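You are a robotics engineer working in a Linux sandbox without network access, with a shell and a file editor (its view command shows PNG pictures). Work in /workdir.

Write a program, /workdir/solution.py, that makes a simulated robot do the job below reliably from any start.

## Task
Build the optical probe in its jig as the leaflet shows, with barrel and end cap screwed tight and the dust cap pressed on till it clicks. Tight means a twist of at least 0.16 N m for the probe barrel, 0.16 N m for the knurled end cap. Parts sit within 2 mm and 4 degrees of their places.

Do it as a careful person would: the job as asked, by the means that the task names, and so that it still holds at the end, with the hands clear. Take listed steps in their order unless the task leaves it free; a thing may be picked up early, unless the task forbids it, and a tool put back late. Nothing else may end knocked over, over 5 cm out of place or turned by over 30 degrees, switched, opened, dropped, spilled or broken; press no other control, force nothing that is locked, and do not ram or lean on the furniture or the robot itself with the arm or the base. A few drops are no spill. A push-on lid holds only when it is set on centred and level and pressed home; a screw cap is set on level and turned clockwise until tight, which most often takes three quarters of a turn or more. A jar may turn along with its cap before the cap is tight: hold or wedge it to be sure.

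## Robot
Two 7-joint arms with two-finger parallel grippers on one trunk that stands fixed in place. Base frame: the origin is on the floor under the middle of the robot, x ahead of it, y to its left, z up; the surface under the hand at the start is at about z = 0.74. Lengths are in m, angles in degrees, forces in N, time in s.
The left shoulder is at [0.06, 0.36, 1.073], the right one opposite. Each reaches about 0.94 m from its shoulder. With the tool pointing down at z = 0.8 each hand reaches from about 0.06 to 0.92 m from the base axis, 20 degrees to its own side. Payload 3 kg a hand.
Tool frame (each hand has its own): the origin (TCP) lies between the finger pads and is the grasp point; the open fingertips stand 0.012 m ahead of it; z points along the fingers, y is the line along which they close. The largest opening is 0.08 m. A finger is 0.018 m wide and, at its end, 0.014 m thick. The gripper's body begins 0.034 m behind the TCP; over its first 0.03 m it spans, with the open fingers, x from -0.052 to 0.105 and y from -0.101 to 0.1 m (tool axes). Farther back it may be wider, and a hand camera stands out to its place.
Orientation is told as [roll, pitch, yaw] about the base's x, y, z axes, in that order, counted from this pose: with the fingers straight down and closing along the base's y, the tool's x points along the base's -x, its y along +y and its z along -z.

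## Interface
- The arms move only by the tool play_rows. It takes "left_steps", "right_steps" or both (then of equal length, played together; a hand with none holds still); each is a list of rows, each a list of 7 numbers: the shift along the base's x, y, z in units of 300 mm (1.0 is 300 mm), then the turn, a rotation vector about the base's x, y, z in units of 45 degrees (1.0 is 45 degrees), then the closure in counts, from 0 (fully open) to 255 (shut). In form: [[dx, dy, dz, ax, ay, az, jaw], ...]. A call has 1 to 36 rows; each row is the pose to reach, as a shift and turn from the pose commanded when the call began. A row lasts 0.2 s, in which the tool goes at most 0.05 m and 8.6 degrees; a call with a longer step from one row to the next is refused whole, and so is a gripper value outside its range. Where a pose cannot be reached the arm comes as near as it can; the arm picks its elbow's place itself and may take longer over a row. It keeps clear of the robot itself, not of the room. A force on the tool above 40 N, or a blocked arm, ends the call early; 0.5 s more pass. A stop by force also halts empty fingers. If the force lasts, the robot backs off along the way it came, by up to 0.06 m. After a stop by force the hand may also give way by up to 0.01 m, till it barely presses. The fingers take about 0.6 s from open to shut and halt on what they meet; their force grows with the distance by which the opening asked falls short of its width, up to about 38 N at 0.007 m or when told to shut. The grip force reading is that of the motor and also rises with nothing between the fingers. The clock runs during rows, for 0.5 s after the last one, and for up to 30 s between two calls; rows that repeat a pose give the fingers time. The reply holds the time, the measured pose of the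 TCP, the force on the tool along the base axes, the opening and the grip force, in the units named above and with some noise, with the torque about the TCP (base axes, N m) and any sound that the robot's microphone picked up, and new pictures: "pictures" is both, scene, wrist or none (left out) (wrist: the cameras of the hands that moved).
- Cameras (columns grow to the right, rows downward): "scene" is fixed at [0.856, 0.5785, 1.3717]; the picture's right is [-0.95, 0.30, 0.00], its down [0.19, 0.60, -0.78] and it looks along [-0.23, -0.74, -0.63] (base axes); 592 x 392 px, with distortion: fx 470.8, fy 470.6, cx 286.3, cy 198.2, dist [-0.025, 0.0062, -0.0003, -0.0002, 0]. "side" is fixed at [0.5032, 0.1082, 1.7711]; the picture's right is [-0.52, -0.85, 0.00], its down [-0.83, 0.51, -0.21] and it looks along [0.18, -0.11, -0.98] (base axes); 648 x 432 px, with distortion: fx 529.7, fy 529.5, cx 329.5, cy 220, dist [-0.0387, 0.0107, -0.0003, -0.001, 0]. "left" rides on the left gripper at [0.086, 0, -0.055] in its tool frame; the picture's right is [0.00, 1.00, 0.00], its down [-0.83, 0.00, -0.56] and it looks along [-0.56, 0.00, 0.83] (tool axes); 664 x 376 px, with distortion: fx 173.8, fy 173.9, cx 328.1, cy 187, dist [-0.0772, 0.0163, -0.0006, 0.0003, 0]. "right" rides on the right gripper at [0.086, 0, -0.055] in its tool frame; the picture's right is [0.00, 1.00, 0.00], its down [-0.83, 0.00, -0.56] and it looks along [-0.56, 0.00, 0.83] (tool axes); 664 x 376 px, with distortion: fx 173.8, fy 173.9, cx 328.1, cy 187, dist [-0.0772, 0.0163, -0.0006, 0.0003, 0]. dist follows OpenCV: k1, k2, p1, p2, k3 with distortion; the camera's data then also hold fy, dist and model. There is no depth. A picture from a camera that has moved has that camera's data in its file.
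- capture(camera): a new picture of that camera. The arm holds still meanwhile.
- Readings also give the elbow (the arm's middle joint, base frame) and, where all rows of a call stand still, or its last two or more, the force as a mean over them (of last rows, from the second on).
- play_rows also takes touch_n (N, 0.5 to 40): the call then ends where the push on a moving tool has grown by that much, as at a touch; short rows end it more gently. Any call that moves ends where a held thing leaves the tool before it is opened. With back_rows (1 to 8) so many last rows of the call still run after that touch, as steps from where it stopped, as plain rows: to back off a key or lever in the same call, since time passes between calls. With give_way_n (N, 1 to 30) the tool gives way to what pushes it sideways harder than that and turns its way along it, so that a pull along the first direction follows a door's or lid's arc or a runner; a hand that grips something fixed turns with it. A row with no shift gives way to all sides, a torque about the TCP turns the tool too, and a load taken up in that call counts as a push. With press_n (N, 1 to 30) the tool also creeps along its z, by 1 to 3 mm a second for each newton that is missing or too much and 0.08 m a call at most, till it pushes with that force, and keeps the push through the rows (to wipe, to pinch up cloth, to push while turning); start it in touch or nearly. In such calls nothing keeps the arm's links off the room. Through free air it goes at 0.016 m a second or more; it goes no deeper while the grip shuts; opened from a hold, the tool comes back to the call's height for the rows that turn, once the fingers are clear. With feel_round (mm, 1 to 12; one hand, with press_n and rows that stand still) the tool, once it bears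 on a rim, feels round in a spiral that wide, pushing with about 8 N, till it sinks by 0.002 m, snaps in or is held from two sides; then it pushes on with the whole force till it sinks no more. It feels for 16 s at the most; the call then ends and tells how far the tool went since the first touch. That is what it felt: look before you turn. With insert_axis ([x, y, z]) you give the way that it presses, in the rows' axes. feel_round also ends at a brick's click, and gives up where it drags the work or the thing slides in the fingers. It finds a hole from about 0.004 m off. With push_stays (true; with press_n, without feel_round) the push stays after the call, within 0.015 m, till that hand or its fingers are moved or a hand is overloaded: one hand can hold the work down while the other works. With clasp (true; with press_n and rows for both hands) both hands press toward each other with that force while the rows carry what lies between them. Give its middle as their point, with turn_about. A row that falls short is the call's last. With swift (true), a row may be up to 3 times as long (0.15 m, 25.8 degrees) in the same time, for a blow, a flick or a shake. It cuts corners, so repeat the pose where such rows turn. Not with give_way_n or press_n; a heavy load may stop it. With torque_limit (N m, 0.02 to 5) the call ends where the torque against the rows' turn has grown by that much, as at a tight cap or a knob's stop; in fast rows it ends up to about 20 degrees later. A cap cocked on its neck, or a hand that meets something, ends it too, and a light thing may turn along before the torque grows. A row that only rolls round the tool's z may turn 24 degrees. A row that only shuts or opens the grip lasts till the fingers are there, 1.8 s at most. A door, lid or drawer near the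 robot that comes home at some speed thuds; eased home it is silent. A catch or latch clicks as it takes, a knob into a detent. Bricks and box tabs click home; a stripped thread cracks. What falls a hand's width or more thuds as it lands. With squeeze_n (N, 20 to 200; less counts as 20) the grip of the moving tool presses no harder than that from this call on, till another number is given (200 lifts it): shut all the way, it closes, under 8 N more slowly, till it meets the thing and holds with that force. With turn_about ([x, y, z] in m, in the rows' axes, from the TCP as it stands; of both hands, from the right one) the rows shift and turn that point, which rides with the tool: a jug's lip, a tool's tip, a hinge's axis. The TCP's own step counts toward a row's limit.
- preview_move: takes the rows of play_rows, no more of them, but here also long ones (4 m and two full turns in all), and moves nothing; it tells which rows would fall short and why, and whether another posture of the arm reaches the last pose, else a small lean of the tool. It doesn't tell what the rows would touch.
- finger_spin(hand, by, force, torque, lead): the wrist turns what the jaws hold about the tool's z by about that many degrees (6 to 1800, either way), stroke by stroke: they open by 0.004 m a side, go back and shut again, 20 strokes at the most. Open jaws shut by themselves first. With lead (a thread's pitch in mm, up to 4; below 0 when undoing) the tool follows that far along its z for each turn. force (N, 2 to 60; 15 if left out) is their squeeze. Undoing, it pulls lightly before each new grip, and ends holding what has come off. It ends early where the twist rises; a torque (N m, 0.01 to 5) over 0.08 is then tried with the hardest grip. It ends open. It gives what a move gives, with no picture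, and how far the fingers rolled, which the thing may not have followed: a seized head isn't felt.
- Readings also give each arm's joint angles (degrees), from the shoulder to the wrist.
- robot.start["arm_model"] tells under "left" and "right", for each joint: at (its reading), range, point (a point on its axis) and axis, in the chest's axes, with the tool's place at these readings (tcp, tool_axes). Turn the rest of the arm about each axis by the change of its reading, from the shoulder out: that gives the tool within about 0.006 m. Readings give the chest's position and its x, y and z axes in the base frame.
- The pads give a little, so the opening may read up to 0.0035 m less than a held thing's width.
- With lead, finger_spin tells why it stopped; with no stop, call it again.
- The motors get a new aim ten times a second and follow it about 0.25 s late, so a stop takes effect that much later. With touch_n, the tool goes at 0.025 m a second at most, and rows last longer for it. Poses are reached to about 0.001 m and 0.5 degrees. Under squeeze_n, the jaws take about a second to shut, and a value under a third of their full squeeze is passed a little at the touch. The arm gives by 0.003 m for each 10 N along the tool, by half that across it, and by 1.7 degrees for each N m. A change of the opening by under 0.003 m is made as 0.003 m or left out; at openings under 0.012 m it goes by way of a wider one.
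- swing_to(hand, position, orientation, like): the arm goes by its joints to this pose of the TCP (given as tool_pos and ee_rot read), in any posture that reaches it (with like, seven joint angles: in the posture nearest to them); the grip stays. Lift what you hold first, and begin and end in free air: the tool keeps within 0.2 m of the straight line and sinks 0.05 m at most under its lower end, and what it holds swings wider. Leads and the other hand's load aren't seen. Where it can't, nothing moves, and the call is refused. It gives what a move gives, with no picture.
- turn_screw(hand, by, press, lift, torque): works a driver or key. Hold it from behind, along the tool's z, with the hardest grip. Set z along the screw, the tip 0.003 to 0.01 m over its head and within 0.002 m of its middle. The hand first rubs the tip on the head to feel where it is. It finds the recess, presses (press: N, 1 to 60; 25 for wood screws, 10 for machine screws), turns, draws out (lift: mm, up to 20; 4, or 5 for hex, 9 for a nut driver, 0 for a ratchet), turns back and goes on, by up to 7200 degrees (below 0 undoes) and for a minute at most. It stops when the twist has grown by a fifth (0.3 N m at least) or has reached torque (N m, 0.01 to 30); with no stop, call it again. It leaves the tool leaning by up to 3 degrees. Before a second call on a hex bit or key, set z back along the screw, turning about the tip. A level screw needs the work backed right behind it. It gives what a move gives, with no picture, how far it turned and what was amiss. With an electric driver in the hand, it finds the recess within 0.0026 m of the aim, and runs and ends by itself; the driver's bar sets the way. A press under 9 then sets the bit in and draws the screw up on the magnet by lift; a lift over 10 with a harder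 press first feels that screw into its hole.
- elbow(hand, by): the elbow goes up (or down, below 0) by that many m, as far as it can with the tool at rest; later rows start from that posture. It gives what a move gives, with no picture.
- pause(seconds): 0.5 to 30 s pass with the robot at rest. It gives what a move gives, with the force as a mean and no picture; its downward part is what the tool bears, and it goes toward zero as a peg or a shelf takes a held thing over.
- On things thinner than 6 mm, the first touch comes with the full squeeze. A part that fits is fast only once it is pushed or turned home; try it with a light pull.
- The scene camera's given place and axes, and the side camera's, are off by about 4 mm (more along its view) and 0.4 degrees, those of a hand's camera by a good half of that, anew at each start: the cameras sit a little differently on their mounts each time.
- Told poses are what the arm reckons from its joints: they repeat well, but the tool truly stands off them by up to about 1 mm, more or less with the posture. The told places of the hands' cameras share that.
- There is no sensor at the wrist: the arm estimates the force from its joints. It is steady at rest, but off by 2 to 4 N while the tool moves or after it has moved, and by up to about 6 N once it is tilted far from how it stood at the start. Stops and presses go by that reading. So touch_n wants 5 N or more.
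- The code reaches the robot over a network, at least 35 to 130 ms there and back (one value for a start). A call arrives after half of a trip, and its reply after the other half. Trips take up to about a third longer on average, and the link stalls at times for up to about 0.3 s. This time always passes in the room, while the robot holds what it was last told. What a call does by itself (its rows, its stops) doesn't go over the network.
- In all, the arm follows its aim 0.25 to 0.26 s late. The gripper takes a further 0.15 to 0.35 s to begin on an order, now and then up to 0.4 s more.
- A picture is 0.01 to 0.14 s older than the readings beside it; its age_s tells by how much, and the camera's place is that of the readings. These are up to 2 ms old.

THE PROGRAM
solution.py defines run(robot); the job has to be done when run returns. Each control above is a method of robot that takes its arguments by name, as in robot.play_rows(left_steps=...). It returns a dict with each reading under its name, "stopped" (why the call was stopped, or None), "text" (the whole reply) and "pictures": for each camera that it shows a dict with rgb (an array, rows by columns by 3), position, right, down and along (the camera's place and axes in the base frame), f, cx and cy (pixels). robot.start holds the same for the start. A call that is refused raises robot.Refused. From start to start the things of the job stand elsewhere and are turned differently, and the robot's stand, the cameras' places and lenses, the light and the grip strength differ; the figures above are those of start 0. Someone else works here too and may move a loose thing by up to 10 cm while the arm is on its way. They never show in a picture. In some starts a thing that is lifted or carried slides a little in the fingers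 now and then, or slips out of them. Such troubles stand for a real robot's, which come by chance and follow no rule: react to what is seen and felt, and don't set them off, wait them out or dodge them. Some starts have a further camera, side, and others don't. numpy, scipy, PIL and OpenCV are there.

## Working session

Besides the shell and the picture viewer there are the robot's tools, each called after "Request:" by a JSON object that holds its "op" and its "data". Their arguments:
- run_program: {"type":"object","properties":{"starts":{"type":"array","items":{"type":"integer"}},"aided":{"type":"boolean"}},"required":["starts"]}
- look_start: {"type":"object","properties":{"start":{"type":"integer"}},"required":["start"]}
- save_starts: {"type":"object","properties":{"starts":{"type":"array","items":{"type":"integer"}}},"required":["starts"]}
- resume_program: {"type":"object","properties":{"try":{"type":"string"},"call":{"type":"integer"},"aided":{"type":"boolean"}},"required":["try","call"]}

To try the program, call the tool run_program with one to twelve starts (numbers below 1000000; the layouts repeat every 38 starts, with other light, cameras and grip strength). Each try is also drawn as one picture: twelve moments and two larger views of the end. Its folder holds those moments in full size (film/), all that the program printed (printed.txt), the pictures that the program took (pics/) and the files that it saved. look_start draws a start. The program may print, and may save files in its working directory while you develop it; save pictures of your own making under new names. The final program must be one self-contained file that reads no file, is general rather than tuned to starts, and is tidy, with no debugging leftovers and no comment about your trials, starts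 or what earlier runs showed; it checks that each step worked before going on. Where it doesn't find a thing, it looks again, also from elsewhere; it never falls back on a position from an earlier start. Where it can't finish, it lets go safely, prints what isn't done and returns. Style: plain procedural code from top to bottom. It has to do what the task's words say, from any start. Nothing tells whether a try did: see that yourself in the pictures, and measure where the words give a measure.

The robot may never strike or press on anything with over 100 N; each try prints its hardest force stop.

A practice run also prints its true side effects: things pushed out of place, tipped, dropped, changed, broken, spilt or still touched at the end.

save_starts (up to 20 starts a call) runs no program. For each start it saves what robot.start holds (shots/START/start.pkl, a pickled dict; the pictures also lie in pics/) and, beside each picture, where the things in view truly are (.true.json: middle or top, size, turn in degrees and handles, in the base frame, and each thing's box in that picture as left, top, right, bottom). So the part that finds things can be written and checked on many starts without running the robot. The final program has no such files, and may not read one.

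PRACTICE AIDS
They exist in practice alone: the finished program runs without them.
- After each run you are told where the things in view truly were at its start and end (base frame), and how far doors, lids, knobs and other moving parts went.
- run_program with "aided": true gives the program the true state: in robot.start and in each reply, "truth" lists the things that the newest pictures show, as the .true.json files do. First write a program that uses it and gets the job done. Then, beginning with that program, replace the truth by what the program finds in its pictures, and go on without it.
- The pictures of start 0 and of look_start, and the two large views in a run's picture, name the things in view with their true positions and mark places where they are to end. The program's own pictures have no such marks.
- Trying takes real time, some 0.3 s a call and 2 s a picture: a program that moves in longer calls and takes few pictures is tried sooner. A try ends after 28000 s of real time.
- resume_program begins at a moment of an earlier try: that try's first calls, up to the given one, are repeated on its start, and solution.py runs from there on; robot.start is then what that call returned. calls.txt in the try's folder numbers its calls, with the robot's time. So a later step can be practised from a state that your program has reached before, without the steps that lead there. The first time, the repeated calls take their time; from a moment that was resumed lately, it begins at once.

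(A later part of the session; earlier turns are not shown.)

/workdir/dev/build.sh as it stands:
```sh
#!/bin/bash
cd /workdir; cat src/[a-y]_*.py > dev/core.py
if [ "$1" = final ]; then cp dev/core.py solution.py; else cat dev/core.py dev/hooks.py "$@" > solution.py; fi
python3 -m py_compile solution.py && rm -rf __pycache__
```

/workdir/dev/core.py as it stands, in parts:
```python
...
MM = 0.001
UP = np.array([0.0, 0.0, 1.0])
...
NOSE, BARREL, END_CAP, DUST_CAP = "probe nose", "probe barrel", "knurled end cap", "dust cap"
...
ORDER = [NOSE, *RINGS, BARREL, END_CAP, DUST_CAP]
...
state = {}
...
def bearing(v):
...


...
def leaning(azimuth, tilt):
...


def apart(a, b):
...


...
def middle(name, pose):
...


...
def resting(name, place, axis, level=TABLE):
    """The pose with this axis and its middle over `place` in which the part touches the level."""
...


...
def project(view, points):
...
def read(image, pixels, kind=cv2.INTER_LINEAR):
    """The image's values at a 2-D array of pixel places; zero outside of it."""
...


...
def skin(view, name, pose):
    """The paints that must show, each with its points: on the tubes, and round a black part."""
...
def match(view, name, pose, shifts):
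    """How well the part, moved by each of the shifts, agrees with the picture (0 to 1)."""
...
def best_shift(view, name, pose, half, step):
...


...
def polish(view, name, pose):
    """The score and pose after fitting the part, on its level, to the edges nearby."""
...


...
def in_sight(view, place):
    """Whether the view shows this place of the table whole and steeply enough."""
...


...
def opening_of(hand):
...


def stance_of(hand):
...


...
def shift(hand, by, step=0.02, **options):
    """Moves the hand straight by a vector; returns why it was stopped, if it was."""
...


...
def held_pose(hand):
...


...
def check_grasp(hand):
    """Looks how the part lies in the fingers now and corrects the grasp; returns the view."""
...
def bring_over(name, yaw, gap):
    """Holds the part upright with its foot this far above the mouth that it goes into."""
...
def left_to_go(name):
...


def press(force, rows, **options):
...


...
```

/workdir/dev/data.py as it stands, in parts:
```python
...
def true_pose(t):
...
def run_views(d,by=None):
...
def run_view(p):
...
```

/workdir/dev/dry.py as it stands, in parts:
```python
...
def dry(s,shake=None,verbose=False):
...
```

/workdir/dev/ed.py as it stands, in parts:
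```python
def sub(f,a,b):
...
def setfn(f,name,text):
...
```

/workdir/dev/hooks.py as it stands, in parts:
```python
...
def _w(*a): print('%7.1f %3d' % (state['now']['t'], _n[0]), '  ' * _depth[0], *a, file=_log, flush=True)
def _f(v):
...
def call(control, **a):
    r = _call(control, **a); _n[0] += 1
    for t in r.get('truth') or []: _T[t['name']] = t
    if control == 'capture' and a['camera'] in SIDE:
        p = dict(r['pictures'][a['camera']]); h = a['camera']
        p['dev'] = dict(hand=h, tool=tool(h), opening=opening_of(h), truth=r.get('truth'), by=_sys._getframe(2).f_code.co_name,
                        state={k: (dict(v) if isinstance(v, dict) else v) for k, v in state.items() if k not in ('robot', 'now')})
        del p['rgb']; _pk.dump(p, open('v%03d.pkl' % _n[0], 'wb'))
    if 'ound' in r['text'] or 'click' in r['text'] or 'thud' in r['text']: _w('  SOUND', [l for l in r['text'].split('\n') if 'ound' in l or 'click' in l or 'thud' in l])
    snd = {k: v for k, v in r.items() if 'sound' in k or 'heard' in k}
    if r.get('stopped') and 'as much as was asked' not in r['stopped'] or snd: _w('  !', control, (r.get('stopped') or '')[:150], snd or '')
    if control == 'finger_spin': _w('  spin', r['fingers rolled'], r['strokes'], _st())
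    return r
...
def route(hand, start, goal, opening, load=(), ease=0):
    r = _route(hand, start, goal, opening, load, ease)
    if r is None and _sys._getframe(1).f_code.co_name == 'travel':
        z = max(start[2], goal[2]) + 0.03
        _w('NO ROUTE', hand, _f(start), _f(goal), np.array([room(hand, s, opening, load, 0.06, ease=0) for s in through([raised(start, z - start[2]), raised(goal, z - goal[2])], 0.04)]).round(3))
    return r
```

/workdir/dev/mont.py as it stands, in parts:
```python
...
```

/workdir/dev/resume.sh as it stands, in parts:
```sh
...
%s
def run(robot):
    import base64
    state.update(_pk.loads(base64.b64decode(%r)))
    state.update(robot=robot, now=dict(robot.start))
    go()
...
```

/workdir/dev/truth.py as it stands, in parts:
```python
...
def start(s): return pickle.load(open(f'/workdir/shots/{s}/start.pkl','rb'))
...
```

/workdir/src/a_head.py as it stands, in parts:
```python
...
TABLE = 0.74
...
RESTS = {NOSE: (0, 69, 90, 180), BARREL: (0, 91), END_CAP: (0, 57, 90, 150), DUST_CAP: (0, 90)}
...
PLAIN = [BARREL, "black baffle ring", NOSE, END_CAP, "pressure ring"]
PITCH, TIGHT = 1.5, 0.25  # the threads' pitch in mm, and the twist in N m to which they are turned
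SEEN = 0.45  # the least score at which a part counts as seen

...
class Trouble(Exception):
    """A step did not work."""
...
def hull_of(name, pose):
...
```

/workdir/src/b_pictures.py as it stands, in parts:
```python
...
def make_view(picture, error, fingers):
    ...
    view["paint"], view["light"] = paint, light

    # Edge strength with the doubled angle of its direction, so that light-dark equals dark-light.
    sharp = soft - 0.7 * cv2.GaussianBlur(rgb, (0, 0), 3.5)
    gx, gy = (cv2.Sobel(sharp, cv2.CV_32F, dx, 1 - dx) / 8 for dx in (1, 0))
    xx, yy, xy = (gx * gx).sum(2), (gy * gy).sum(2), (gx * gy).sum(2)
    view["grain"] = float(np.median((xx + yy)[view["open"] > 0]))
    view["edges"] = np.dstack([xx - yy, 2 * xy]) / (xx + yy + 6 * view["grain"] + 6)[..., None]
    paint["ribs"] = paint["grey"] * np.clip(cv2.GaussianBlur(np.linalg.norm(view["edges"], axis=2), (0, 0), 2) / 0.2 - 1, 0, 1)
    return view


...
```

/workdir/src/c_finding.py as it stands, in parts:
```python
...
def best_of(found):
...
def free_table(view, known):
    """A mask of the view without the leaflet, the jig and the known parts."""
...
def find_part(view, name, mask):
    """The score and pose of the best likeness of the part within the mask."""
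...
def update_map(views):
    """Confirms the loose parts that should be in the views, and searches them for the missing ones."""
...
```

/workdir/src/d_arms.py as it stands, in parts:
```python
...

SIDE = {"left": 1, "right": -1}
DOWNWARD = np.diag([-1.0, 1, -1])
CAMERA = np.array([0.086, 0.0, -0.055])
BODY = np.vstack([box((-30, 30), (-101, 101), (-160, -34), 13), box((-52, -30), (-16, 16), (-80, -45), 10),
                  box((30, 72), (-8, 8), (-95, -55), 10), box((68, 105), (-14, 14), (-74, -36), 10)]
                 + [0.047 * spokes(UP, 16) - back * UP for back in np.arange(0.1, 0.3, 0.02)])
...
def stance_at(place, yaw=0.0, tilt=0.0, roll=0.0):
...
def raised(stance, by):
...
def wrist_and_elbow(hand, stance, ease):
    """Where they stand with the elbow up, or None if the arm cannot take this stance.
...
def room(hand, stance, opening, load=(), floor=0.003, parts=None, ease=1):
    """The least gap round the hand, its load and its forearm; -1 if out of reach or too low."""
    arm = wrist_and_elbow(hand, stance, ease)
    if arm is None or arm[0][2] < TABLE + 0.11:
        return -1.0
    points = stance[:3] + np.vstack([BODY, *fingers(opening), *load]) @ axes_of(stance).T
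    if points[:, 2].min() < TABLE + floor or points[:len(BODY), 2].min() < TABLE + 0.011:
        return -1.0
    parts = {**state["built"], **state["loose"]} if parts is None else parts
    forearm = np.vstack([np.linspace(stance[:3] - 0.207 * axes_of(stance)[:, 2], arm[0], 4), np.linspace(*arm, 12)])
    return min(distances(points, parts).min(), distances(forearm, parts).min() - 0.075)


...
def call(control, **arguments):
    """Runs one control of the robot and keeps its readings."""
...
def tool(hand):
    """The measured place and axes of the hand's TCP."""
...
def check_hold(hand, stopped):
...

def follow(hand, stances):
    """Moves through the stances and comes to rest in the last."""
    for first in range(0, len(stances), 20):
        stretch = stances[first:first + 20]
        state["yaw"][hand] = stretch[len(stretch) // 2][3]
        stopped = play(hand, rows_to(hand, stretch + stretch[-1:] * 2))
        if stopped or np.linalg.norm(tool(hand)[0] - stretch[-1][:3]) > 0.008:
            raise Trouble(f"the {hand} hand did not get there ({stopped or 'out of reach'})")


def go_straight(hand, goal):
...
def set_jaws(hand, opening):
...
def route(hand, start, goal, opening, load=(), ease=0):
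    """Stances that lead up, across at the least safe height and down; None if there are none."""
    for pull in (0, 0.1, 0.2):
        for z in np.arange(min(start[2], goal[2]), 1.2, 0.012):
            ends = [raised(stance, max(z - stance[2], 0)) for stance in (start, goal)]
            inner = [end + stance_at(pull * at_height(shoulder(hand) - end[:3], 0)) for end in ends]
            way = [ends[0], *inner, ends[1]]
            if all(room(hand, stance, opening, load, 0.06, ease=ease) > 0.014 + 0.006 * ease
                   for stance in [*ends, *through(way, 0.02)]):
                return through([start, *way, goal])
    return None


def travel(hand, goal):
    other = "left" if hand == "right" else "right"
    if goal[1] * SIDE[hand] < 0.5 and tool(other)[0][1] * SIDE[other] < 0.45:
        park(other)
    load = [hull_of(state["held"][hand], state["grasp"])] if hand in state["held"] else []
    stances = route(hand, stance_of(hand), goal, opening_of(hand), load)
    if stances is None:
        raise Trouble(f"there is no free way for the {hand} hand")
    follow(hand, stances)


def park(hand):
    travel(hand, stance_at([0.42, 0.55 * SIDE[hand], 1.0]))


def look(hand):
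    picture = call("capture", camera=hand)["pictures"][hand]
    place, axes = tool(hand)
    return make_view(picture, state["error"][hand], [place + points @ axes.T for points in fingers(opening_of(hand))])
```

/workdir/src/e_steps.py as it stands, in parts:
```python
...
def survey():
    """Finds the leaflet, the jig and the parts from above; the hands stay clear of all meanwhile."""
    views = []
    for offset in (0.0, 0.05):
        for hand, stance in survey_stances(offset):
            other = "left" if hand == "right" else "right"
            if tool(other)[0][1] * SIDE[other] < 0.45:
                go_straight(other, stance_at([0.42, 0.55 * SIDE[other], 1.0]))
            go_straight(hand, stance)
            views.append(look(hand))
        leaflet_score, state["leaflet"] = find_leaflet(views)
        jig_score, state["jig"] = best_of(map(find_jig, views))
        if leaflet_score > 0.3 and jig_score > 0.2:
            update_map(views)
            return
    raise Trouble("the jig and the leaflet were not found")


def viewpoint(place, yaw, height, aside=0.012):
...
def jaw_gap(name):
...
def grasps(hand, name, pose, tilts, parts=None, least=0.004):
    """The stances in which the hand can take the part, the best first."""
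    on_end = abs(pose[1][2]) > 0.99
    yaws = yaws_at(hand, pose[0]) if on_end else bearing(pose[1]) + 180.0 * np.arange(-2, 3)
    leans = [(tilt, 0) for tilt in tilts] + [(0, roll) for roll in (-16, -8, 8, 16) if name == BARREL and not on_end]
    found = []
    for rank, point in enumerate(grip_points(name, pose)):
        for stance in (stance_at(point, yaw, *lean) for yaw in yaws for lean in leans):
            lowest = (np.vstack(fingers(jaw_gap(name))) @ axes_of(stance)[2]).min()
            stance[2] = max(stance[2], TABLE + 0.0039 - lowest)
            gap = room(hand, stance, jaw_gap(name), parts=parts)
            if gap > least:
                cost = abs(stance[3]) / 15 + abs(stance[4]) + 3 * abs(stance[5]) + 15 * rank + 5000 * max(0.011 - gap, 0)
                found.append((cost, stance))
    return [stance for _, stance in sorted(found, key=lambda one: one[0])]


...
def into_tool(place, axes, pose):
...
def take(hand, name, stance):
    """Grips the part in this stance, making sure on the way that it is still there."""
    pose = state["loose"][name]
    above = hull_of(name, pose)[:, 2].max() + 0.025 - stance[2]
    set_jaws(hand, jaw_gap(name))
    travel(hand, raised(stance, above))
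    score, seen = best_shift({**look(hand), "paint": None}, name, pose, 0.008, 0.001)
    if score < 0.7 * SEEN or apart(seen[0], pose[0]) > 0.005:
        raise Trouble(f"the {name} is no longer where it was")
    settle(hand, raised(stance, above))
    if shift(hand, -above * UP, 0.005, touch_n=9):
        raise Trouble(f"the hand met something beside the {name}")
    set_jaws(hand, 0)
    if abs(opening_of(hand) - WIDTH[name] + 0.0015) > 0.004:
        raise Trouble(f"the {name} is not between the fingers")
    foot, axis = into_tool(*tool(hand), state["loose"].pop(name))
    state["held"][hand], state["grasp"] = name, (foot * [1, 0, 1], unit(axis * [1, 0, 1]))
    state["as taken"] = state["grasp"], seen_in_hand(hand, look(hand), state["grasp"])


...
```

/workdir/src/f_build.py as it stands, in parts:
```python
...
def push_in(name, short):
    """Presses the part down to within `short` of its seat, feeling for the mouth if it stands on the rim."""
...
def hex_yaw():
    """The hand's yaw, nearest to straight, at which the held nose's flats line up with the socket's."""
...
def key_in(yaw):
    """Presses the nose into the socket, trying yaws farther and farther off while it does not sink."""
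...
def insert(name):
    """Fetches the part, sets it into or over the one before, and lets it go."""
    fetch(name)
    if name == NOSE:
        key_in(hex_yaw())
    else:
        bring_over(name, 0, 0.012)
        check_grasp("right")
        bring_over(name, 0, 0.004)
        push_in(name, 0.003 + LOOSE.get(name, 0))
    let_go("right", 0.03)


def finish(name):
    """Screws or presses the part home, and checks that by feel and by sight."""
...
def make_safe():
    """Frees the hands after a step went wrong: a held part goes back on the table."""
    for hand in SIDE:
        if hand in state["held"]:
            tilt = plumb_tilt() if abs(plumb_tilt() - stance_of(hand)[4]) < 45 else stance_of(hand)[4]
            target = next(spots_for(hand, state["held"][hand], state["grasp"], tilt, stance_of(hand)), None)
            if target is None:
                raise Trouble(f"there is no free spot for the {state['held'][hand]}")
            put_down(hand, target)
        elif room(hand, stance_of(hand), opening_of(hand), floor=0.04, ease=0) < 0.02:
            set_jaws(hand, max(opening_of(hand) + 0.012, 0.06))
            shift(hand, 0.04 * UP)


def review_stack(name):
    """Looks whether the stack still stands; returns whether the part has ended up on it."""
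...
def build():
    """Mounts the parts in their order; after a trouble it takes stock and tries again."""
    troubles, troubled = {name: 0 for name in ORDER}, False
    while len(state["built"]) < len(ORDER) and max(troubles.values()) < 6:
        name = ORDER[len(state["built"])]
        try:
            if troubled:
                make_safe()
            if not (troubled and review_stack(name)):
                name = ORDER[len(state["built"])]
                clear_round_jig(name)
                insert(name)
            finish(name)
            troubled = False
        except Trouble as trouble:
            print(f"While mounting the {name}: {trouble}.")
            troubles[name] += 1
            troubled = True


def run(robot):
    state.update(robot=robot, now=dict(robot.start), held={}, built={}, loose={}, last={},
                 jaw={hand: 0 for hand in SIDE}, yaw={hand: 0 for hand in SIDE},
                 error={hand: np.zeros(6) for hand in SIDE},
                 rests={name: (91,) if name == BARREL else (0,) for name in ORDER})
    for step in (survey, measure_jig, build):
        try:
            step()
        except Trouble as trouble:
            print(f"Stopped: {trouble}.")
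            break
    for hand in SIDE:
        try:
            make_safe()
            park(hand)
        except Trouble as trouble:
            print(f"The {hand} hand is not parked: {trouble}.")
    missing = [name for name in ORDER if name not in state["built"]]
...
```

```bash
cd /workdir && cat > dev/go.py <<'E'
def out(*a): print(*a, file=open('out.txt','a'))
def tg(): return '%.1f %s F%s' % (1000*left_to_go(NOSE), ((held_pose('right')[0]-state['jig'])[:2]*1000).round(1), np.round(state['now']['right_contact_force']))
def over(yaw, d):
    j=state['jig'].copy(); state['jig']=j+np.r_[d,0]*MM
    shift('right', UP*max(0.002,0.03-left_to_go(NOSE)))
    bring_over(NOSE,yaw,0.001); state['jig']=j
def go():
    check_grasp('right')
    for dy,d in [(0,(2,0)),(0,(-2,0)),(0,(0,2)),(0,(0,-2)),(3,(0,0)),(-3,(0,0)),(5,(-1,-1)),(-5,(1,1)),(8,(0,0)),(-8,(0,0))]:
        over(12.5+dy,d); press(10,10); line=[dy,d,tg()]
        for f,g in [(10,2),(18,2)]:
            if left_to_go(NOSE)>0.016:
                s=press(f,12,give_way_n=g); line+=['|',f,tg(),(s or '')[:60],stance_of('right')[3:].round(1)]
        out(*line, opening_of('right'))
E
dev/resume.sh runs/020_start29/v102.pkl dev/go.py
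```

```text
(no output)
```

Request:
{"op": "resume_program", "data": {"try": "020_start29", "call": 101}}

```text
start 29: the program ran to its end; ended at 339 s after 77 calls; force stops 0; side effects: op nose is still touched; picture: runs/024_start29/film.png
truly, at the start (base frame, m): probe nose middle [0.55, -0.102, 0.764], turned -44.0 degrees; blue lens cell middle [0.547, -0.248, 0.751], turned 61.0 degrees; spacer tube middle [0.722, 0.125, 0.753], turned 112.0 degrees; red aperture stop middle [0.687, -0.323, 0.749], turned 22.0 degrees; green lens cell middle [0.509, 0.259, 0.75], turned -123.0 degrees; black baffle ring middle [0.489, -0.316, 0.749], turned -106.0 degrees; purple filter cell middle [0.445, 0.079, 0.749], turned -9.0 degrees; pressure ring middle [0.785, -0.221, 0.749], turned 57.0 degrees; probe barrel middle [0.731, -0.125, 0.765], turned -87.0 degrees; knurled end cap middle [0.739, -0.483, 0.757], turned -114.0 degrees; dust cap middle [0.816, -0.057, 0.75], turned -4.0 degrees; probe leaflet middle [0.973, -0.1, 0.873], turned -90.0 degrees
truly, at the end (base frame, m): probe nose middle [0.661, -0.15, 0.798], turned -40.0 degrees; blue lens cell middle [0.547, -0.248, 0.751], turned 61.0 degrees; spacer tube middle [0.722, 0.125, 0.753], turned 112.0 degrees; red aperture stop middle [0.687, -0.323, 0.749], turned 22.0 degrees; green lens cell middle [0.509, 0.259, 0.75], turned -123.0 degrees; black baffle ring middle [0.489, -0.316, 0.749], turned -106.0 degrees; purple filter cell middle [0.445, 0.079, 0.749], turned -9.0 degrees; pressure ring middle [0.785, -0.221, 0.749], turned 57.0 degrees; probe barrel middle [0.73, -0.125, 0.765], turned -135.0 degrees; knurled end cap middle [0.739, -0.483, 0.757],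 turned -114.0 degrees; dust cap middle [0.632, 0.04, 0.75], turned -6.0 degrees; probe leaflet middle [0.973, -0.1, 0.873], turned -90.0 degrees
```

```bash
cd /workdir && cat runs/$(ls runs | tail -1)/out.txt
```

```text
0 (2, 0) 22.0 [ 1.9 -0.1] F[-6. -3.  7.] | 10 -0.2 [-0.2 -0.3] F[-6. -1. 11.]  [12.  -0.7  0.3] 0.0486
0 (-2, 0) 0.1 [-0.8  0.2] F[-2. -1.  8.] 0.0486
0 (0, 2) 20.9 [-0.1  0.9] F[-3. -4.  8.] | 10 -0.3 [0. 0.] F[-3. -3.  8.]  [12.  -0.6  0.2] 0.0486
0 (0, -2) 4.7 [-0.3 -0.6] F[-0.  5.  1.] 0.0486
3 (0, 0) 20.4 [-0.2 -0.3] F[-5. -2.  8.] | 10 11.1 [-0.6 -0.5] F[1. 1. 4.]  [15.4 -0.4  0.1] 0.0486
-3 (0, 0) 21.0 [-0.2 -0.4] F[-6. -3.  8.] | 10 19.7 [-1.2 -0.3] F[-2. -2.  8.]  [ 9.8 -0.3 -0.2] | 18 19.5 [-1.2 -0.3] F[-1.  0. 15.]  [10.  -0.7 -0.2] 0.0486
5 (-1, -1) 20.9 [-1.5 -0.2] F[-6. -1.  8.] | 10 19.8 [-2.6 -0.5] F[-3.  0.  9.]  [17.4 -0.5  0. ] | 18 19.0 [-2.8 -0.6] F[-3.  1. 16.]  [16.5 -1.3 -0.6] 0.0486
-5 (1, 1) 22.9 [1.8 1.2] F[-5. -1.  8.] | 10 22.8 [1.8 1.1] F[-1.  0.  7.]  [ 7.7 -0.7 -0.1] | 18 22.5 [1.7 1. ] F[-1.  0. 17.]  [ 7.7 -1.2 -0. ] 0.0486
8 (0, 0) 23.0 [1.5 0.2] F[-4.  1.  9.] | 10 23.0 [1.4 0.5] F[-3.  2.  7.]  [20.2 -0.1  0. ] | 18 22.6 [1.4 1.1] F[-3.  2. 15.]  [20.  -1.3 -0.9] 0.0486
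-8 (0, 0) 22.4 [0.6 0.6] F[-4.  1.  7.] | 10 22.5 [0.5 0.6] F[-2.  0.  8.]  [ 4.1 -0.5  0. ] | 18 21.7 [-0.   0.1] F[-2.  0. 16.]  [ 4.1 -0.9  0.3] 0.0486
```

```bash
cd /workdir && cat > dev/t22.py <<'E'
from data import *
import sys,collections
S=collections.defaultdict(list); R=[]
for d in sorted(glob.glob('runs/020*')+glob.glob('runs/018*')):
  k=0
  for p in run_views(d,['look_at','survey']):
    k+=1
    if k>32: break
    v=run_view(p); st=p['dev']['state']; state.update(st)
    for t in p['dev']['truth'] or []:
        n=t['name']
        if n not in ORDER or t['centre'][2]>0.77 or (t['tilt']>3 and n!=BARREL) or not in_sight(v,t['centre']): continue
        pose=true_pose(t)
        if n==BARREL:
            if t['tilt']<3: continue
            c=[polish(v,n,best_shift(v,n,resting(n,t['centre'],leaning(a,91)),0.008,0.001)[1]) for a in [bearing(st['loose'][n][1]),bearing(st['loose'][n][1])+180]] if n in st['loose'] and apart(middle(n,st['loose'][n]),t['centre'])<0.02 else None
            if not c: continue
            rib=[[float(read(v['paint'][pn],project(v,f)[None]).mean()) for pn,f in skin(v,n,q) if pn=='ribs'][0] for _,q in c]
            ed=[float(match({**v,'paint':None},n,q,np.zeros((1,3)))[0]) for _,q in c]
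            R.append([int(d.split('start')[1]),v['place'][2],c[0][0],c[1][0],*rib,*ed])
            continue
        sc,q=polish(v,n,best_shift(v,n,pose,0.008,0.001)[1]); S[n].append(sc)
for n in S: print(n,len(S[n]),np.percentile(S[n],[0,2,10,50]).round(2))
R=np.array(R); print(len(R)); print(np.percentile(R[:,2:],[0,5,25,50,95,100],axis=0).round(2)); print(R[np.argsort(R[:,2])][:8].round(2))
E
time python3 dev/t22.py
```

```text
probe nose 34 [0.45 0.53 0.58 0.69]
purple filter cell 53 [0.64 0.65 0.71 0.77]
spacer tube 41 [0.66 0.71 0.75 0.8 ]
red aperture stop 55 [0.73 0.75 0.75 0.82]
black baffle ring 39 [0.59 0.6  0.61 0.7 ]
green lens cell 45 [0.65 0.68 0.7  0.74]
pressure ring 50 [0.49 0.63 0.69 0.76]
dust cap 70 [0.72 0.73 0.78 0.87]
blue lens cell 34 [0.64 0.66 0.67 0.75]
knurled end cap 27 [0.51 0.54 0.56 0.66]
56
[[0.3  0.05 0.   0.18 0.55 0.27]
 [0.34 0.07 0.43 0.23 0.64 0.31]
 [0.65 0.1  0.62 0.27 0.7  0.35]
 [0.71 0.18 0.7  0.34 0.75 0.48]
 [0.81 0.33 0.84 0.69 0.81 0.56]
 [0.81 0.65 0.92 0.77 0.82 0.65]]
[[29.    0.91  0.3   0.24  0.4   0.53  0.64  0.34]
 [29.    0.91  0.33  0.05  0.47  0.23  0.55  0.4 ]
 [29.    0.91  0.34  0.24  0.42  0.53  0.68  0.34]
 [29.    0.91  0.34  0.25  0.43  0.51  0.65  0.36]
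 [29.    0.91  0.35  0.24  0.43  0.52  0.68  0.35]
 [29.    0.91  0.41  0.25  0.47  0.53  0.69  0.35]
 [29.    0.91  0.41  0.25  0.47  0.53  0.68  0.35]
 [29.    0.91  0.43  0.19  0.49  0.36  0.68  0.49]]
real	1m45.410s
user	1m42.141s
sys	0m0.796s
```

```bash
cd /workdir && for d in runs/01[3-9]* runs/020*; do [ -f $d/log.txt ] && grep -E -B2 -A9 "left the tool" $d/log.txt | grep -E "left the tool|truth err|take |hunt" | sed -E 's/ +/ /g' | cut -c1-190 | sed "s|^|$(basename $d) |"; done | head -50
```

```text
020_start3  179.9 95 ! play_rows stopped in row 3 (right hand): the held thing left the tool; the commanded pose is now the measured one 
020_start3  398.1 234 ! play_rows stopped in row 4 (left hand): the held thing left the tool; the commanded pose is now the measured one 
020_start3  407.3 239 hunt green lens cell
020_start3  420.7 244 -> ([0.8306 0.315 0.74] [0 0 1]) truth err [-1.4 -3. 0.5] tilt 0/0
020_start3  732.0 426 ! play_rows stopped in row 7 (right hand): the held thing left the tool; the commanded pose is now the measured one {'heard': 'thud'}
020_start3  736.2 430 hunt probe barrel
020_start3  746.8 434 -> ([0.5596 0.1749 0.7664] [0.5034 0.8639 -0.0175]) truth err [-0.5 1.3 0.3] tilt 91/91 az 93
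```

```bash
cd /workdir && awk '($2>=86 && $2<=104) || ($2>=222 && $2<=246) || ($2>=410 && $2<=436)' runs/020_start3/log.txt | sed -E 's/ +/ /g' | cut -c1-170; sed -n '93,96p;232,235p;423,427p' runs/020_start3/calls.txt
```

```text
 168.2 86 check_grasp right
 168.2 87 -> (0.7163 [0.0018 -0.0001 -0.0005] 1.853) truth err [-1.5 1.2 -0.3] tilt 0/0
 168.2 87 -> -5.609 truth -11.1
 168.2 87 key_in -5.609
 174.7 92 press 10 12
 177.6 93 -> None togo 20.5 [0.7088 -0.0996 0.8117 -5.8 -0.3 0] F[-0.5, 0.1, 7.1] o=0.0486
 179.9 95 ! play_rows stopped in row 3 (right hand): the held thing left the tool; the commanded pose is now the measured one 
 179.9 95 TROUBLE the probe nose slipped out of the fingers
 179.9 95 make_safe
 179.9 95 review_stack probe nose
 181.5 97 -> True 
 181.5 97 finish probe nose
 181.5 97 feel_top probe nose 8
 184.6 99 press 8 12
 187.5 100 -> None [0.709 -0.0985 0.814 7 -0 -0.1] F[-3.6, -0.9, 7.9] o=0.0301
 188.5 101 -> 0.001 
 189.8 103 -> None off [ 0.42 -0.05] truth err [-0.8 1.8 0.5] tilt 0/0
 189.8 103 insert blue lens cell
 189.8 103 fetch blue lens cell
 189.8 103 locate blue lens cell
 383.2 224 -> ([0.8276 0.3153 0.74] [0 0 1]) truth err [-0.4 4.3 0.5] tilt 0/0
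 383.2 224 move_aside green lens cell ([0.8276 0.3153 0.74] [0 0 1])
 383.2 224 take left green lens cell [0.8276 0.3153 0.76 -3.334 0 0]
 396.3 233 -> None grasp (([-0.0006 -0 0.0204] [0 0 -1]) ([-0.008 0.0006 0.0247] [0.0235 0 -0.9997])) o=0.0385
 396.3 233 put_down left [0.6 0.07 0.76 1.763 0 0]
 398.1 234 ! play_rows stopped in row 4 (left hand): the held thing left the tool; the commanded pose is now the measured one 
 398.1 234 TROUBLE the green lens cell slipped out of the fingers
 398.1 234 make_safe
 398.1 234 review_stack green lens cell
 407.3 239 -> False 
 407.3 239 insert green lens cell
 407.3 239 fetch green lens cell
 407.3 239 locate green lens cell
 407.3 239 hunt green lens cell
 420.7 244 -> ([0.8306 0.315 0.74] [0 0 1]) truth err [-1.4 -3. 0.5] tilt 0/0
 420.7 244 move_aside green lens cell ([0.8306 0.315 0.74] [0 0 1])
 420.7 244 take left green lens cell [0.8306 0.315 0.76 -3.342 0 0]
 712.5 414 locate probe barrel
 717.4 416 -> ([0.5375 0.1321 0.74] [0 0 1]) truth err [-1.5 2.1 0.5] tilt 0/0
 717.4 416 take right probe barrel [0.5375 0.1321 0.846 0.8602 0 0]
 729.5 425 -> None grasp (([-0 0 0.1062] [0.0035 0 -1]) ([-0.0015 0.0018 0.1063] [0.0174 -0 -0.9998])) o=0.0473
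 732.0 426 SOUND ['heard: thud']
 732.0 426 ! play_rows stopped in row 7 (right hand): the held thing left the tool; the commanded pose is now the measured one {'heard': 'thud'}
 732.0 426 TROUBLE the probe barrel slipped out of the fingers
 732.0 426 make_safe
 732.0 426 review_stack probe barrel
 736.2 430 -> False 
 736.2 430 insert probe barrel
 736.2 430 fetch probe barrel
 736.2 430 locate probe barrel
 736.2 430 hunt probe barrel
 746.8 434 -> ([0.5596 0.1749 0.7664] [0.5034 0.8639 -0.0175]) truth err [-0.5 1.3 0.3] tilt 91/91 az 93
 746.8 434 move_aside probe barrel ([0.5596 0.1749 0.7664] [0.5034 0.8639 -0.0175])
 746.8 434 take left probe barrel [0.613 0.2665 0.7665 59.77 40 0]
93 177.6 s play_rows
94 178.8 s play_rows
95 179.9 s play_rows
96 181.5 s play_rows
232 396.3 s play_rows
233 396.4 s capture
234 398.1 s play_rows
235 401.8 s play_rows
423 727.5 s play_rows
424 729.5 s play_rows
425 729.6 s capture
426 732.0 s play_rows
427 734.7 s play_rows
```

```bash
cd /workdir && cat dev/ed.py && python3 - <<'E'
import sys; sys.path.insert(0,'dev')
from ed import *
sub('src/a_head.py','SEEN = 0.45  # the least score at which a part counts as seen','SEEN, FAINT = 0.45, 0.3  # the least scores at which a part counts as seen, and as seen where it is expected')
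sub('src/b_pictures.py','''    paint["ribs"] = paint["grey"] * np.clip(cv2.GaussianBlur(np.linalg.norm(view["edges"], axis=2), (0, 0), 2) / 0.2 - 1, 0, 1)''',
'''    texture = cv2.GaussianBlur(np.linalg.norm(view["edges"], axis=2), (0, 0), 2)
    paint["ribs"] = 0.25 + 0.75 * paint["grey"] * np.clip(texture / 0.2 - 1, 0, 1)''')
setfn('src/c_finding.py','update_map','''def update_map(views, least=SEEN):
    """Confirms the loose parts that should be in the views, and searches them for the missing ones."""
    loose, doubtful = state["loose"], {}
    for name, pose in list(loose.items()):
        others = {other: loose[other] for other in loose if other != name}
        showing = [view for view in views if in_sight(view, middle(name, pose))
                   and read(free_table(view, others), project(view, hull_of(name, pose))[None]).mean() > 0.5]
        score, seen = best_of(polish(view, name, best_shift(view, name, pose, 0.008, 0.001)[1]) for view in showing)
        if score > SEEN:
            loose[name] = seen
        elif showing:
            state["last"][name], doubtful[name] = middle(name, loose.pop(name)), [(score, seen)]
    for name in [name for name in ORDER if name not in PLAIN] + PLAIN:
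        if name not in loose and name not in state["built"] and name not in state["held"].values():
            found = [find_part(view, name, free_table(view, loose)) for view in views]
            score, pose = best_of(found + doubtful.get(name, []))
            if score > (FAINT if name in doubtful else least):
                loose[name] = pose
''')
sub('src/d_arms.py','''DOWNWARD =''','''PARKING = {"left": np.array([0.36, 0.36, 1.22]), "right": np.array([0.42, -0.55, 1.0])}
LEFTMOST = 0.5  # a wall stands by the table's left end, so the robot keeps within its own width there
DOWNWARD =''')
sub('src/d_arms.py','''    if arm is None or arm[0][2] < TABLE + 0.11:
        return -1.0''','''    if arm is None or arm[0][2] < TABLE + 0.11 or np.linalg.norm(arm[0] - PARKING[OTHER[hand]]) < 0.23 + 0.02 * ease:
        return -1.0''')
sub('src/d_arms.py','''points[:len(BODY), 2].min() < TABLE + 0.011:''','''points[:len(BODY), 2].min() < TABLE + 0.011 or points[:, 1].max() > LEFTMOST:''')
sub('src/d_arms.py','''SIDE = {"left": 1, "right": -1}
''','''SIDE = {"left": 1, "right": -1}
OTHER = {"left": "right", "right": "left"}
''')
setfn('src/d_arms.py','travel','''def parked(hand):
    return np.linalg.norm(tool(hand)[0] - PARKING[hand]) < 0.02


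def travel(hand, goal):
    """Takes the hand and its load to the stance by a free way, once the other hand is parked."""
    if not parked(OTHER[hand]) and np.linalg.norm(goal[:3] - PARKING[hand]) > 0:
        travel(OTHER[hand], stance_at(PARKING[OTHER[hand]]))
    load = [hull_of(state["held"][hand], state["grasp"])] if hand in state["held"] else []
    stances = route(hand, stance_of(hand), goal, opening_of(hand), load)
    if stances is None:
        raise Trouble(f"there is no free way for the {hand} hand")
    follow(hand, stances)
''')
s=open('src/d_arms.py').read()
a=s.index('def park(hand):'); b=s.index('def look(hand):')
s=s[:a]+s[b:]
s=s.replace('np.arange(min(start[2], goal[2]), 1.2, 0.012)','np.arange(min(start[2], goal[2]), 1.23, 0.012)')
s=s.replace('''    for first in range(0, len(stances), 20):
        stretch = stances[first:first + 20]
''','''    for first in range(0, len(stances), 20):
        keep_elbow_up(hand)
        stretch = stances[first:first + 20]
''')
s=s.replace('''def follow(hand, stances):''','''def keep_elbow_up(hand):
    """Undoes the sideways drift of the elbow, which the planning does not reckon with."""
    arm = wrist_and_elbow(hand, stance_of(hand), 0)
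    if arm and np.linalg.norm(arm[1] - state["now"][hand + "_elbow"]) > (0.07 if hand == "left" else 0.12):
        check_hold(hand, call("elbow", hand=hand, by=0.1)["stopped"])


def follow(hand, stances):''')
open('src/d_arms.py','w').write(s)
sub('src/e_steps.py','''            other = "left" if hand == "right" else "right"
            if tool(other)[0][1] * SIDE[other] < 0.45:
                go_straight(other, stance_at([0.42, 0.55 * SIDE[other], 1.0]))
''','''            if not parked(OTHER[hand]):
                go_straight(OTHER[hand], stance_at(PARKING[OTHER[hand]]))
''')
sub('src/e_steps.py','''        update_map(views)
        if name not in state["loose"]:
            state["rests"][name] = RESTS[name]
            update_map(views)
''','''        for rests, least in [(state["rests"][name], SEEN), (RESTS[name], SEEN), (RESTS[name], FAINT)]:
            if name not in state["loose"]:
                state["rests"][name] = rests
                update_map(views, least)
''')
sub('src/e_steps.py','''                found.append((cost, stance))''','''                failures = sum((np.abs(stance - other) < stance_at([0.01] * 3, 20, 5, 5)).all() for other in state["failed"])
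                found.append((cost + 1000 * failures, stance))''')
sub('src/e_steps.py','''    set_jaws(hand, jaw_gap(name))
    travel(hand, raised(stance, above))
    score, seen = best_shift({**look(hand), "paint": None}, name, pose, 0.008, 0.001)
    if score < 0.7 * SEEN or apart(seen[0], pose[0]) > 0.005:''','''    state["failed"].append(stance)
    set_jaws(hand, jaw_gap(name))
    travel(hand, raised(stance, above))
    score, seen = best_shift({**look(hand), "paint": None}, name, pose, 0.012, 0.001)
    if score < FAINT or apart(seen[0], pose[0]) > (0.005 if hand == "right" else 0.01):''')
sub('src/e_steps.py','''    foot, axis = into_tool(*tool(hand), state["loose"].pop(name))''','''    state["failed"].pop()
    foot, axis = into_tool(*tool(hand), state["loose"].pop(name))''')
setfn('src/f_build.py','key_in','''def key_in():
    """Presses the nose into the socket, trying yaws farther and farther off while it does not sink."""
    for offset in (0, -21, 21):
        yaw = hex_yaw() + offset
        for turn in (0, -3, 3, -6, 6, -9, 9):
            bring_over(NOSE, yaw + turn, 0.001)
            press(10, 10)
            if left_to_go(NOSE) > 0.016:
                press(10, 12, give_way_n=2)
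            if left_to_go(NOSE) < 0.016:
                push_in(NOSE, 0.002)
                return
    raise Trouble(f"the {NOSE} did not go in")
''')
sub('src/f_build.py','key_in(hex_yaw())','key_in()')
sub('src/f_build.py','            park(hand)','            travel(hand, stance_at(PARKING[hand]))')
sub('src/f_build.py','last={},','last={}, failed=[],')
sub('src/f_build.py','max(troubles.values()) < 6','max(troubles.values()) < 8')
E
grep -n "park" dev/dry.py; cat dev/dry.py | head -70
```

```text
def sub(f,a,b):
    f='/workdir/'+f; s=open(f).read(); assert s.count(a)==1,(f,a,s.count(a)); open(f,'w').write(s.replace(a,b))
def setfn(f,name,text):
    import re
    f='/workdir/'+f; s=open(f).read()
    m=re.search(r'^def %s\(.*?(?=^\n\n\S|\Z)'%name,s,re.S|re.M); assert m,name
    open(f,'w').write(s[:m.start()]+text.lstrip('\n')+s[m.end():])
40:        park('right')
import sys,time; sys.path.insert(0,'/workdir/dev')
from data import *
import core
def dry(s,shake=None,verbose=False):
    T=truth(s); log=[]
    setup('s%d'%s); state['jig']=np.array([round((J[s][0]-.01)*20)/20+.01,round(J[s][1]*20)/20,BOSS_TOP])
    now={}
    for h in SIDE: now.update({h+'_tool_pos':np.array([0.42,0.55*SIDE[h],1.0]),h+'_ee_rot':np.zeros(3),h+'_opening':0.08})
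    state.update(now=now,yaw={h:0 for h in SIDE},jaw={h:0 for h in SIDE},error={h:np.zeros(6) for h in SIDE})
    for n in ORDER:
        t=T[n]; state['loose'][n]=resting(n,t['centre'],leaning(t['yaw'],91) if n==BARREL else UP)
    rng=np.random.default_rng(shake)
    def call(control,**a):
        for h in SIDE:
            if h+'_steps' in a:
                r=np.array(a[h+'_steps'][-1]); now[h+'_tool_pos']=now[h+'_tool_pos']+r[:3]*.3
                now[h+'_ee_rot']=(Rotation.from_rotvec(r[3:6]*45,degrees=True)*Rotation.from_euler('xyz',now[h+'_ee_rot'],degrees=True)).as_euler('xyz',degrees=True)
                now[h+'_opening']=0.08*(1-r[6]/255) if r[6]<255 else WIDTH[state['cur']]-.001
        return {'stopped':None}
    core.call=call; core.look=lambda h:{}; core.update_map=lambda v:None; core.best_shift=lambda v,n,p,*a:(1,p); core.seen_in_hand=lambda h,v,g:g
    def take(h,n,st):
        state['cur']=n; _take(h,n,st); log.append('%s:%s%.0f/%.0f'%(n[:8],h[0],st[3],st[4]))
    def put_down(h,st):
        n=state['held'][h]; travel(h,raised(st,0.012)); shift(h,-0.012*UP); pose=held_pose(h)
        tilt = min(RESTS[n], key=lambda tilt: abs(tilt - angle_between(pose[1], UP)) - 30 * (tilt == 0))
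        let_go(h, hull_of(n, pose)[:, 2].max() + 0.03 - tool(h)[0][2]); state['loose'][n]=resting(n, middle(n, pose), leaning(bearing(pose[1]), tilt))
        log[-1]+='>(%.2f %.2f %.0f/%.0f %d)'%(st[0],st[1],st[3],st[4],tilt)
    core.take=take; core.put_down=put_down; core.search=lambda v,n,pl,t:(1,state['loose'][n])
    try:
        for n in ORDER:
            clear_round_jig(n)
            if shake is not None and rng.random()<0.3:
                for _ in range(100):
                    d=rng.uniform(0.03,0.1)*heading(rng.uniform(0,360)); pose=(state['loose'][n][0]+d,state['loose'][n][1])
                    if distances(hull_of(n,pose),{k:v for k,v in {**state['loose'],**state['built']}.items() if k!=n}).min()>0.012 and 0.36<middle(n,pose)[0]<0.9:
                        state['loose'][n]=pose; log.append('[%s moved to %.2f %.2f]'%(n[:8],*middle(n,pose)[:2])); break
            fetch(n); log.pop()
            bring_over(n,0,0.012); shift('right',-(0.012+SINK[n]*MM)*UP); let_go('right',0.03)
            pose=(seat_of(n),UP); look_at(top_of(n,pose),0.1); state['built'][n]=pose
        park('right')
    except Trouble as t: log.append('FAIL at %s: %s'%(n,t)); log.append('| at %s axis %.0f leaf %s'%(middle(n,state['loose'][n])[:2],bearing(state['loose'][n][1]),np.array(state['leaflet'])) if n in state['loose'] else str(stance_of('right')))
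    return log
_take=core.take
if __name__=='__main__':
    for s in (range(38) if sys.argv[1]=='all' else map(int,sys.argv[1].split(','))):
        t=time.time(); l=dry(s,int(sys.argv[2])+s if len(sys.argv)>2 else None); print(s,state['jig'][:2],'%.0fs'%(time.time()-t),*l,flush=True)
```

```bash
cd /workdir && python3 - <<'E'
import sys; sys.path.insert(0,'dev')
from ed import *
setfn('src/d_arms.py','travel','''def go_round(hand, goal):
    """Takes the hand and its load to the stance by a free way."""
    load = [hull_of(state["held"][hand], state["grasp"])] if hand in state["held"] else []
    stances = route(hand, stance_of(hand), goal, opening_of(hand), load)
    if stances is None:
        raise Trouble(f"there is no free way for the {hand} hand")
    follow(hand, stances)


def travel(hand, goal):
    if not parked(OTHER[hand]):
        go_round(OTHER[hand], stance_at(PARKING[OTHER[hand]]))
    go_round(hand, goal)
''')
sub('src/f_build.py','            travel(hand, stance_at(PARKING[hand]))','            go_round(hand, stance_at(PARKING[hand]))')
sub('dev/dry.py',"np.array([0.42,0.55*SIDE[h],1.0])","PARKING[h].copy()")
sub('dev/dry.py',"state.update(now=now,","core.keep_elbow_up=lambda h:None\n    state.update(now=now,failed=[],")
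sub('dev/dry.py',"lambda v:None;","lambda v,*a:None;")
sub('dev/dry.py',"park('right')","go_round('right',stance_at(PARKING['right']))")
sub('dev/hooks.py',"== 'travel'","== 'go_round'")
sub('dev/hooks.py',"    if control == 'finger_spin'","    if control == 'elbow': _w('  elbow', a['hand'], r[a['hand'] + '_elbow'], _f(stance_of(a['hand'])))\n    if control == 'finger_spin'")
sub('dev/data.py',"held={},","held={},failed=[],")
sub('dev/resume.sh',"state.update(robot=robot, now=dict(robot.start))","state.update(robot=robot, now=dict(robot.start)); state.setdefault('failed', [])")
E
cat dev/dryall.sh; dev/build.sh; (dev/dryall.sh > /tmp/dryall.txt 2>&1 &) ; dev/resume.sh runs/020_start29/v222.pkl "troubled=1; build()"
```

```text
#!/bin/bash
cd /workdir; export OMP_NUM_THREADS=1 OPENBLAS_NUM_THREADS=1
python3 dev/dry.py $(seq -s, 0 2 37) $1 2>&1 | uniq > /tmp/a.txt & python3 dev/dry.py $(seq -s, 1 2 37) $1 2>&1 | uniq > /tmp/b.txt; wait
cat /tmp/a.txt /tmp/b.txt | sed 's/probe //g' > /tmp/dry.txt; grep -c . /tmp/dry.txt; grep -E "FAIL|Error" /tmp/dry.txt | cut -c1-400; grep -v "^[0-9]" /tmp/dry.txt | sort | uniq -c
```

Request:
{"op": "resume_program", "data": {"try": "020_start29", "call": 222, "aided": true}}

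```text
start 29: the program ran to its end; ended at 425 s after 14 calls; force stops 0; side effects: none; picture: runs/025_start29/film.png
truly, at the start (base frame, m): probe nose middle [0.55, -0.102, 0.764], turned -44.0 degrees; blue lens cell middle [0.547, -0.248, 0.751], turned 61.0 degrees; spacer tube middle [0.722, 0.125, 0.753], turned 112.0 degrees; red aperture stop middle [0.687, -0.323, 0.749], turned 22.0 degrees; green lens cell middle [0.509, 0.259, 0.75], turned -123.0 degrees; black baffle ring middle [0.489, -0.316, 0.749], turned -106.0 degrees; purple filter cell middle [0.445, 0.079, 0.749], turned -9.0 degrees; pressure ring middle [0.785, -0.221, 0.749], turned 57.0 degrees; probe barrel middle [0.731, -0.125, 0.765], turned -87.0 degrees; knurled end cap middle [0.739, -0.483, 0.757], turned -114.0 degrees; dust cap middle [0.816, -0.057, 0.75], turned -4.0 degrees; probe leaflet middle [0.973, -0.1, 0.873], turned -90.0 degrees
truly, at the end (base frame, m): probe nose middle [0.485, -0.075, 0.763], turned -42.0 degrees; blue lens cell middle [0.547, -0.248, 0.751], turned 61.0 degrees; spacer tube middle [0.722, 0.125, 0.753], turned 112.0 degrees; red aperture stop middle [0.687, -0.323, 0.749], turned 22.0 degrees; green lens cell middle [0.509, 0.259, 0.75], turned -123.0 degrees; black baffle ring middle [0.489, -0.316, 0.749], turned -106.0 degrees; purple filter cell middle [0.445, 0.079, 0.749], turned -9.0 degrees; pressure ring middle [0.785, -0.221, 0.749], turned 57.0 degrees; probe barrel middle [0.73, -0.125, 0.765], turned -135.0 degrees; knurled end cap middle [0.739, -0.483, 0.757], turned -114.0 degrees; dust cap middle [0.632, 0.04, 0.75], turned -6.0 degrees; probe leaflet middle [0.973, -0.1, 0.873], turned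 -90.0 degrees
While mounting the probe nose: there is no free way for the left hand.
While mounting the probe nose: there is no free way for the left hand.
While mounting the probe nose: there is no free way for the left hand.
While mounting the probe nose: there is no free way for the left hand.
While mounting the probe nose: there is no free way for the left hand.
While mounting the probe nose: there is no free way for the left hand.
While mounting the probe nose: there is no free way for the left hand.
While mounting the probe nose: there is no free way for the left hand.
```

```bash
cd /workdir && d=runs/$(ls runs | tail -1); grep -vE "press|push_in|feel_top|  -> None|-> 0|-> -0|insert|fetch" $d/log.txt | sed -E 's/ +/ /g' | cut -c1-170 | head -70; cat /tmp/dryall.txt | cut -c1-250
```

```text
 409.4 0 locate probe nose
 409.4 0 NO ROUTE left [0.4197 0.5498 1 -0.201 0.2 0.3] [0.36 0.36 1.22 0 0 0] [-1. -1. -1. 0.664 0.672]
 409.4 0 TROUBLE there is no free way for the left hand
 409.4 0 make_safe
 412.3 2 review_stack probe nose
 412.3 2 NO ROUTE left [0.4195 0.5496 1.04 -0.2007 0.2 0.2] [0.36 0.36 1.22 0 0 0] [-1. -1. -1. 0.664 0.672]
 412.3 2 TROUBLE there is no free way for the left hand
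 412.3 2 make_safe
 414.5 4 review_stack probe nose
 414.5 4 NO ROUTE left [0.4195 0.5495 1.081 -0.2007 0.2 0.2] [0.36 0.36 1.22 0 0 0] [-1. -1. -1. 0.664 0.672]
 414.5 4 TROUBLE there is no free way for the left hand
 414.5 4 make_safe
 416.7 6 review_stack probe nose
 416.7 6 NO ROUTE left [0.4192 0.55 1.121 -0.201 0.2 0.3] [0.36 0.36 1.22 0 0 0] [-1. -1. -1. 0.664 0.672]
 416.7 6 TROUBLE there is no free way for the left hand
 416.7 6 make_safe
 418.9 8 review_stack probe nose
 418.9 8 NO ROUTE left [0.4192 0.5497 1.161 -0.3007 0.2 0.2] [0.36 0.36 1.22 0 0 0] [-1. -1. -1. 0.664 0.672]
 418.9 8 TROUBLE there is no free way for the left hand
 418.9 8 make_safe
 421.1 10 review_stack probe nose
 421.1 10 NO ROUTE left [0.4199 0.5493 1.2 -0.2007 0.2 0.2] [0.36 0.36 1.22 0 0 0] [-1. -1. -1. 0.664 0.672]
 421.1 10 TROUBLE there is no free way for the left hand
 421.1 10 make_safe
 423.2 12 review_stack probe nose
 423.2 12 NO ROUTE left [0.4192 0.5498 1.241 -0.3007 0.2 0.2] [0.36 0.36 1.22 0 0 0] [-1. -1. -1. 0.674 0.685]
 423.2 12 TROUBLE there is no free way for the left hand
 423.2 12 make_safe
 425.4 14 review_stack probe nose
 425.4 14 NO ROUTE left [0.4195 0.5496 1.281 -0.3007 0.2 0.2] [0.36 0.36 1.22 0 0 0] [-1. -1. -1. 0.695 0.705]
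 425.4 14 TROUBLE there is no free way for the left hand
```

```bash
cd /workdir && python3 - <<'E'
import sys; sys.path.insert(0,'dev')
from ed import *
sub('src/f_build.py','''            shift(hand, 0.04 * UP)
''','''            shift(hand, 0.04 * UP)
            if tool(hand)[0][2] > 1.0:
                go_straight(hand, stance_at(PARKING[hand]))
''')
E
cat > dev/go.py <<'E'
def go():
    make_safe(); insert(NOSE); finish(NOSE)
E
dev/resume.sh runs/020_start29/v222.pkl dev/go.py
```

```text
(no output)
```

Request:
{"op": "resume_program", "data": {"try": "020_start29", "call": 222, "aided": true}}

```text
start 29: the program crashed; ended at 502 s after 28 calls; force stops 0; side effects: none; picture: runs/026_start29/film.png
truly, at the start (base frame, m): probe nose middle [0.55, -0.102, 0.764], turned -44.0 degrees; blue lens cell middle [0.547, -0.248, 0.751], turned 61.0 degrees; spacer tube middle [0.722, 0.125, 0.753], turned 112.0 degrees; red aperture stop middle [0.687, -0.323, 0.749], turned 22.0 degrees; green lens cell middle [0.509, 0.259, 0.75], turned -123.0 degrees; black baffle ring middle [0.489, -0.316, 0.749], turned -106.0 degrees; purple filter cell middle [0.445, 0.079, 0.749], turned -9.0 degrees; pressure ring middle [0.785, -0.221, 0.749], turned 57.0 degrees; probe barrel middle [0.731, -0.125, 0.765], turned -87.0 degrees; knurled end cap middle [0.739, -0.483, 0.757], turned -114.0 degrees; dust cap middle [0.816, -0.057, 0.75], turned -4.0 degrees; probe leaflet middle [0.973, -0.1, 0.873], turned -90.0 degrees
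truly, at the end (base frame, m): probe nose middle [0.485, -0.075, 0.763], turned -42.0 degrees; blue lens cell middle [0.547, -0.248, 0.751], turned 61.0 degrees; spacer tube middle [0.722, 0.125, 0.753], turned 112.0 degrees; red aperture stop middle [0.687, -0.323, 0.749], turned 22.0 degrees; green lens cell middle [0.509, 0.259, 0.75], turned -123.0 degrees; black baffle ring middle [0.489, -0.316, 0.749], turned -106.0 degrees; purple filter cell middle [0.445, 0.079, 0.749], turned -9.0 degrees; pressure ring middle [0.785, -0.221, 0.749], turned 57.0 degrees; probe barrel middle [0.73, -0.125, 0.765], turned -135.0 degrees; knurled end cap middle [0.739, -0.483, 0.757], turned -114.0 degrees; dust cap middle [0.632, 0.04, 0.75], turned -6.0 degrees
Traceback (most recent call last):
  File "solution.py", line 1365, in run
    go()
    ~~^^
  File "solution.py", line 1359, in go
    make_safe(); insert(NOSE); finish(NOSE)
                 ~~~~~~^^^^^^
  File "solution.py", line 1313, in w
    try: r = fn(*a, **k)
             ~~^^^^^^^^^
  File "solution.py", line 1195, in insert
    fetch(name)
    ~~~~~^^^^^^
  File "solution.py", line 1313, in w
    try: r = fn(*a, **k)
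             ~~^^^^^^^^^
  File "solution.py", line 1076, in fetch
    move_aside(name, pose)
    ~~~~~~~~~~^^^^^^^^^^^^
  File "solution.py", line 1313, in w
    try: r = fn(*a, **k)
             ~~^^^^^^^^^
  File "solution.py", line 1063, in move_aside
    take(hand, name, stance)
    ~~~~^^^^^^^^^^^^^^^^^^^^
  File "solution.py", line 1313, in w
    try: r = fn(*a, **k)
             ~~^^^^^^^^^
  File "solution.py", line 950, in take
    raise Trouble(f"the {name} is no longer where it was")
<run_path>.Trouble: the probe nose is no longer where it was
```

```bash
cd /workdir && d=runs/$(ls runs | tail -1); grep -vE "press|push_in|feel_top|  -> None|-> 0|-> -0|insert|fetch" $d/log.txt | sed -E 's/ +/ /g' | cut -c1-170 | head -70; cat /tmp/dryall.txt | cut -c1-250
```

```text
 409.4 0 make_safe
 413.9 3 locate probe nose
 416.0 5 hunt probe nose
 479.2 23 -> ([0.469 -0.0914 0.7559] [0.7485 0.558 0.3584]) truth err [ 2.3 -2.8 1.7] tilt 69/69 az 79
 479.2 23 move_aside probe nose ([0.469 -0.0914 0.7559] [0.7485 0.558 0.3584])
 479.2 23 take right probe nose [0.4989 -0.0691 0.7742 216.7 -30 0]
 498.9 26 elbow right [0.26, -0.2899, 1.3219] [0.5186 -0.0758 0.8348 150.1 -20.6 -0.2808]
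 501.9 28 TROUBLE the probe nose is no longer where it was
```

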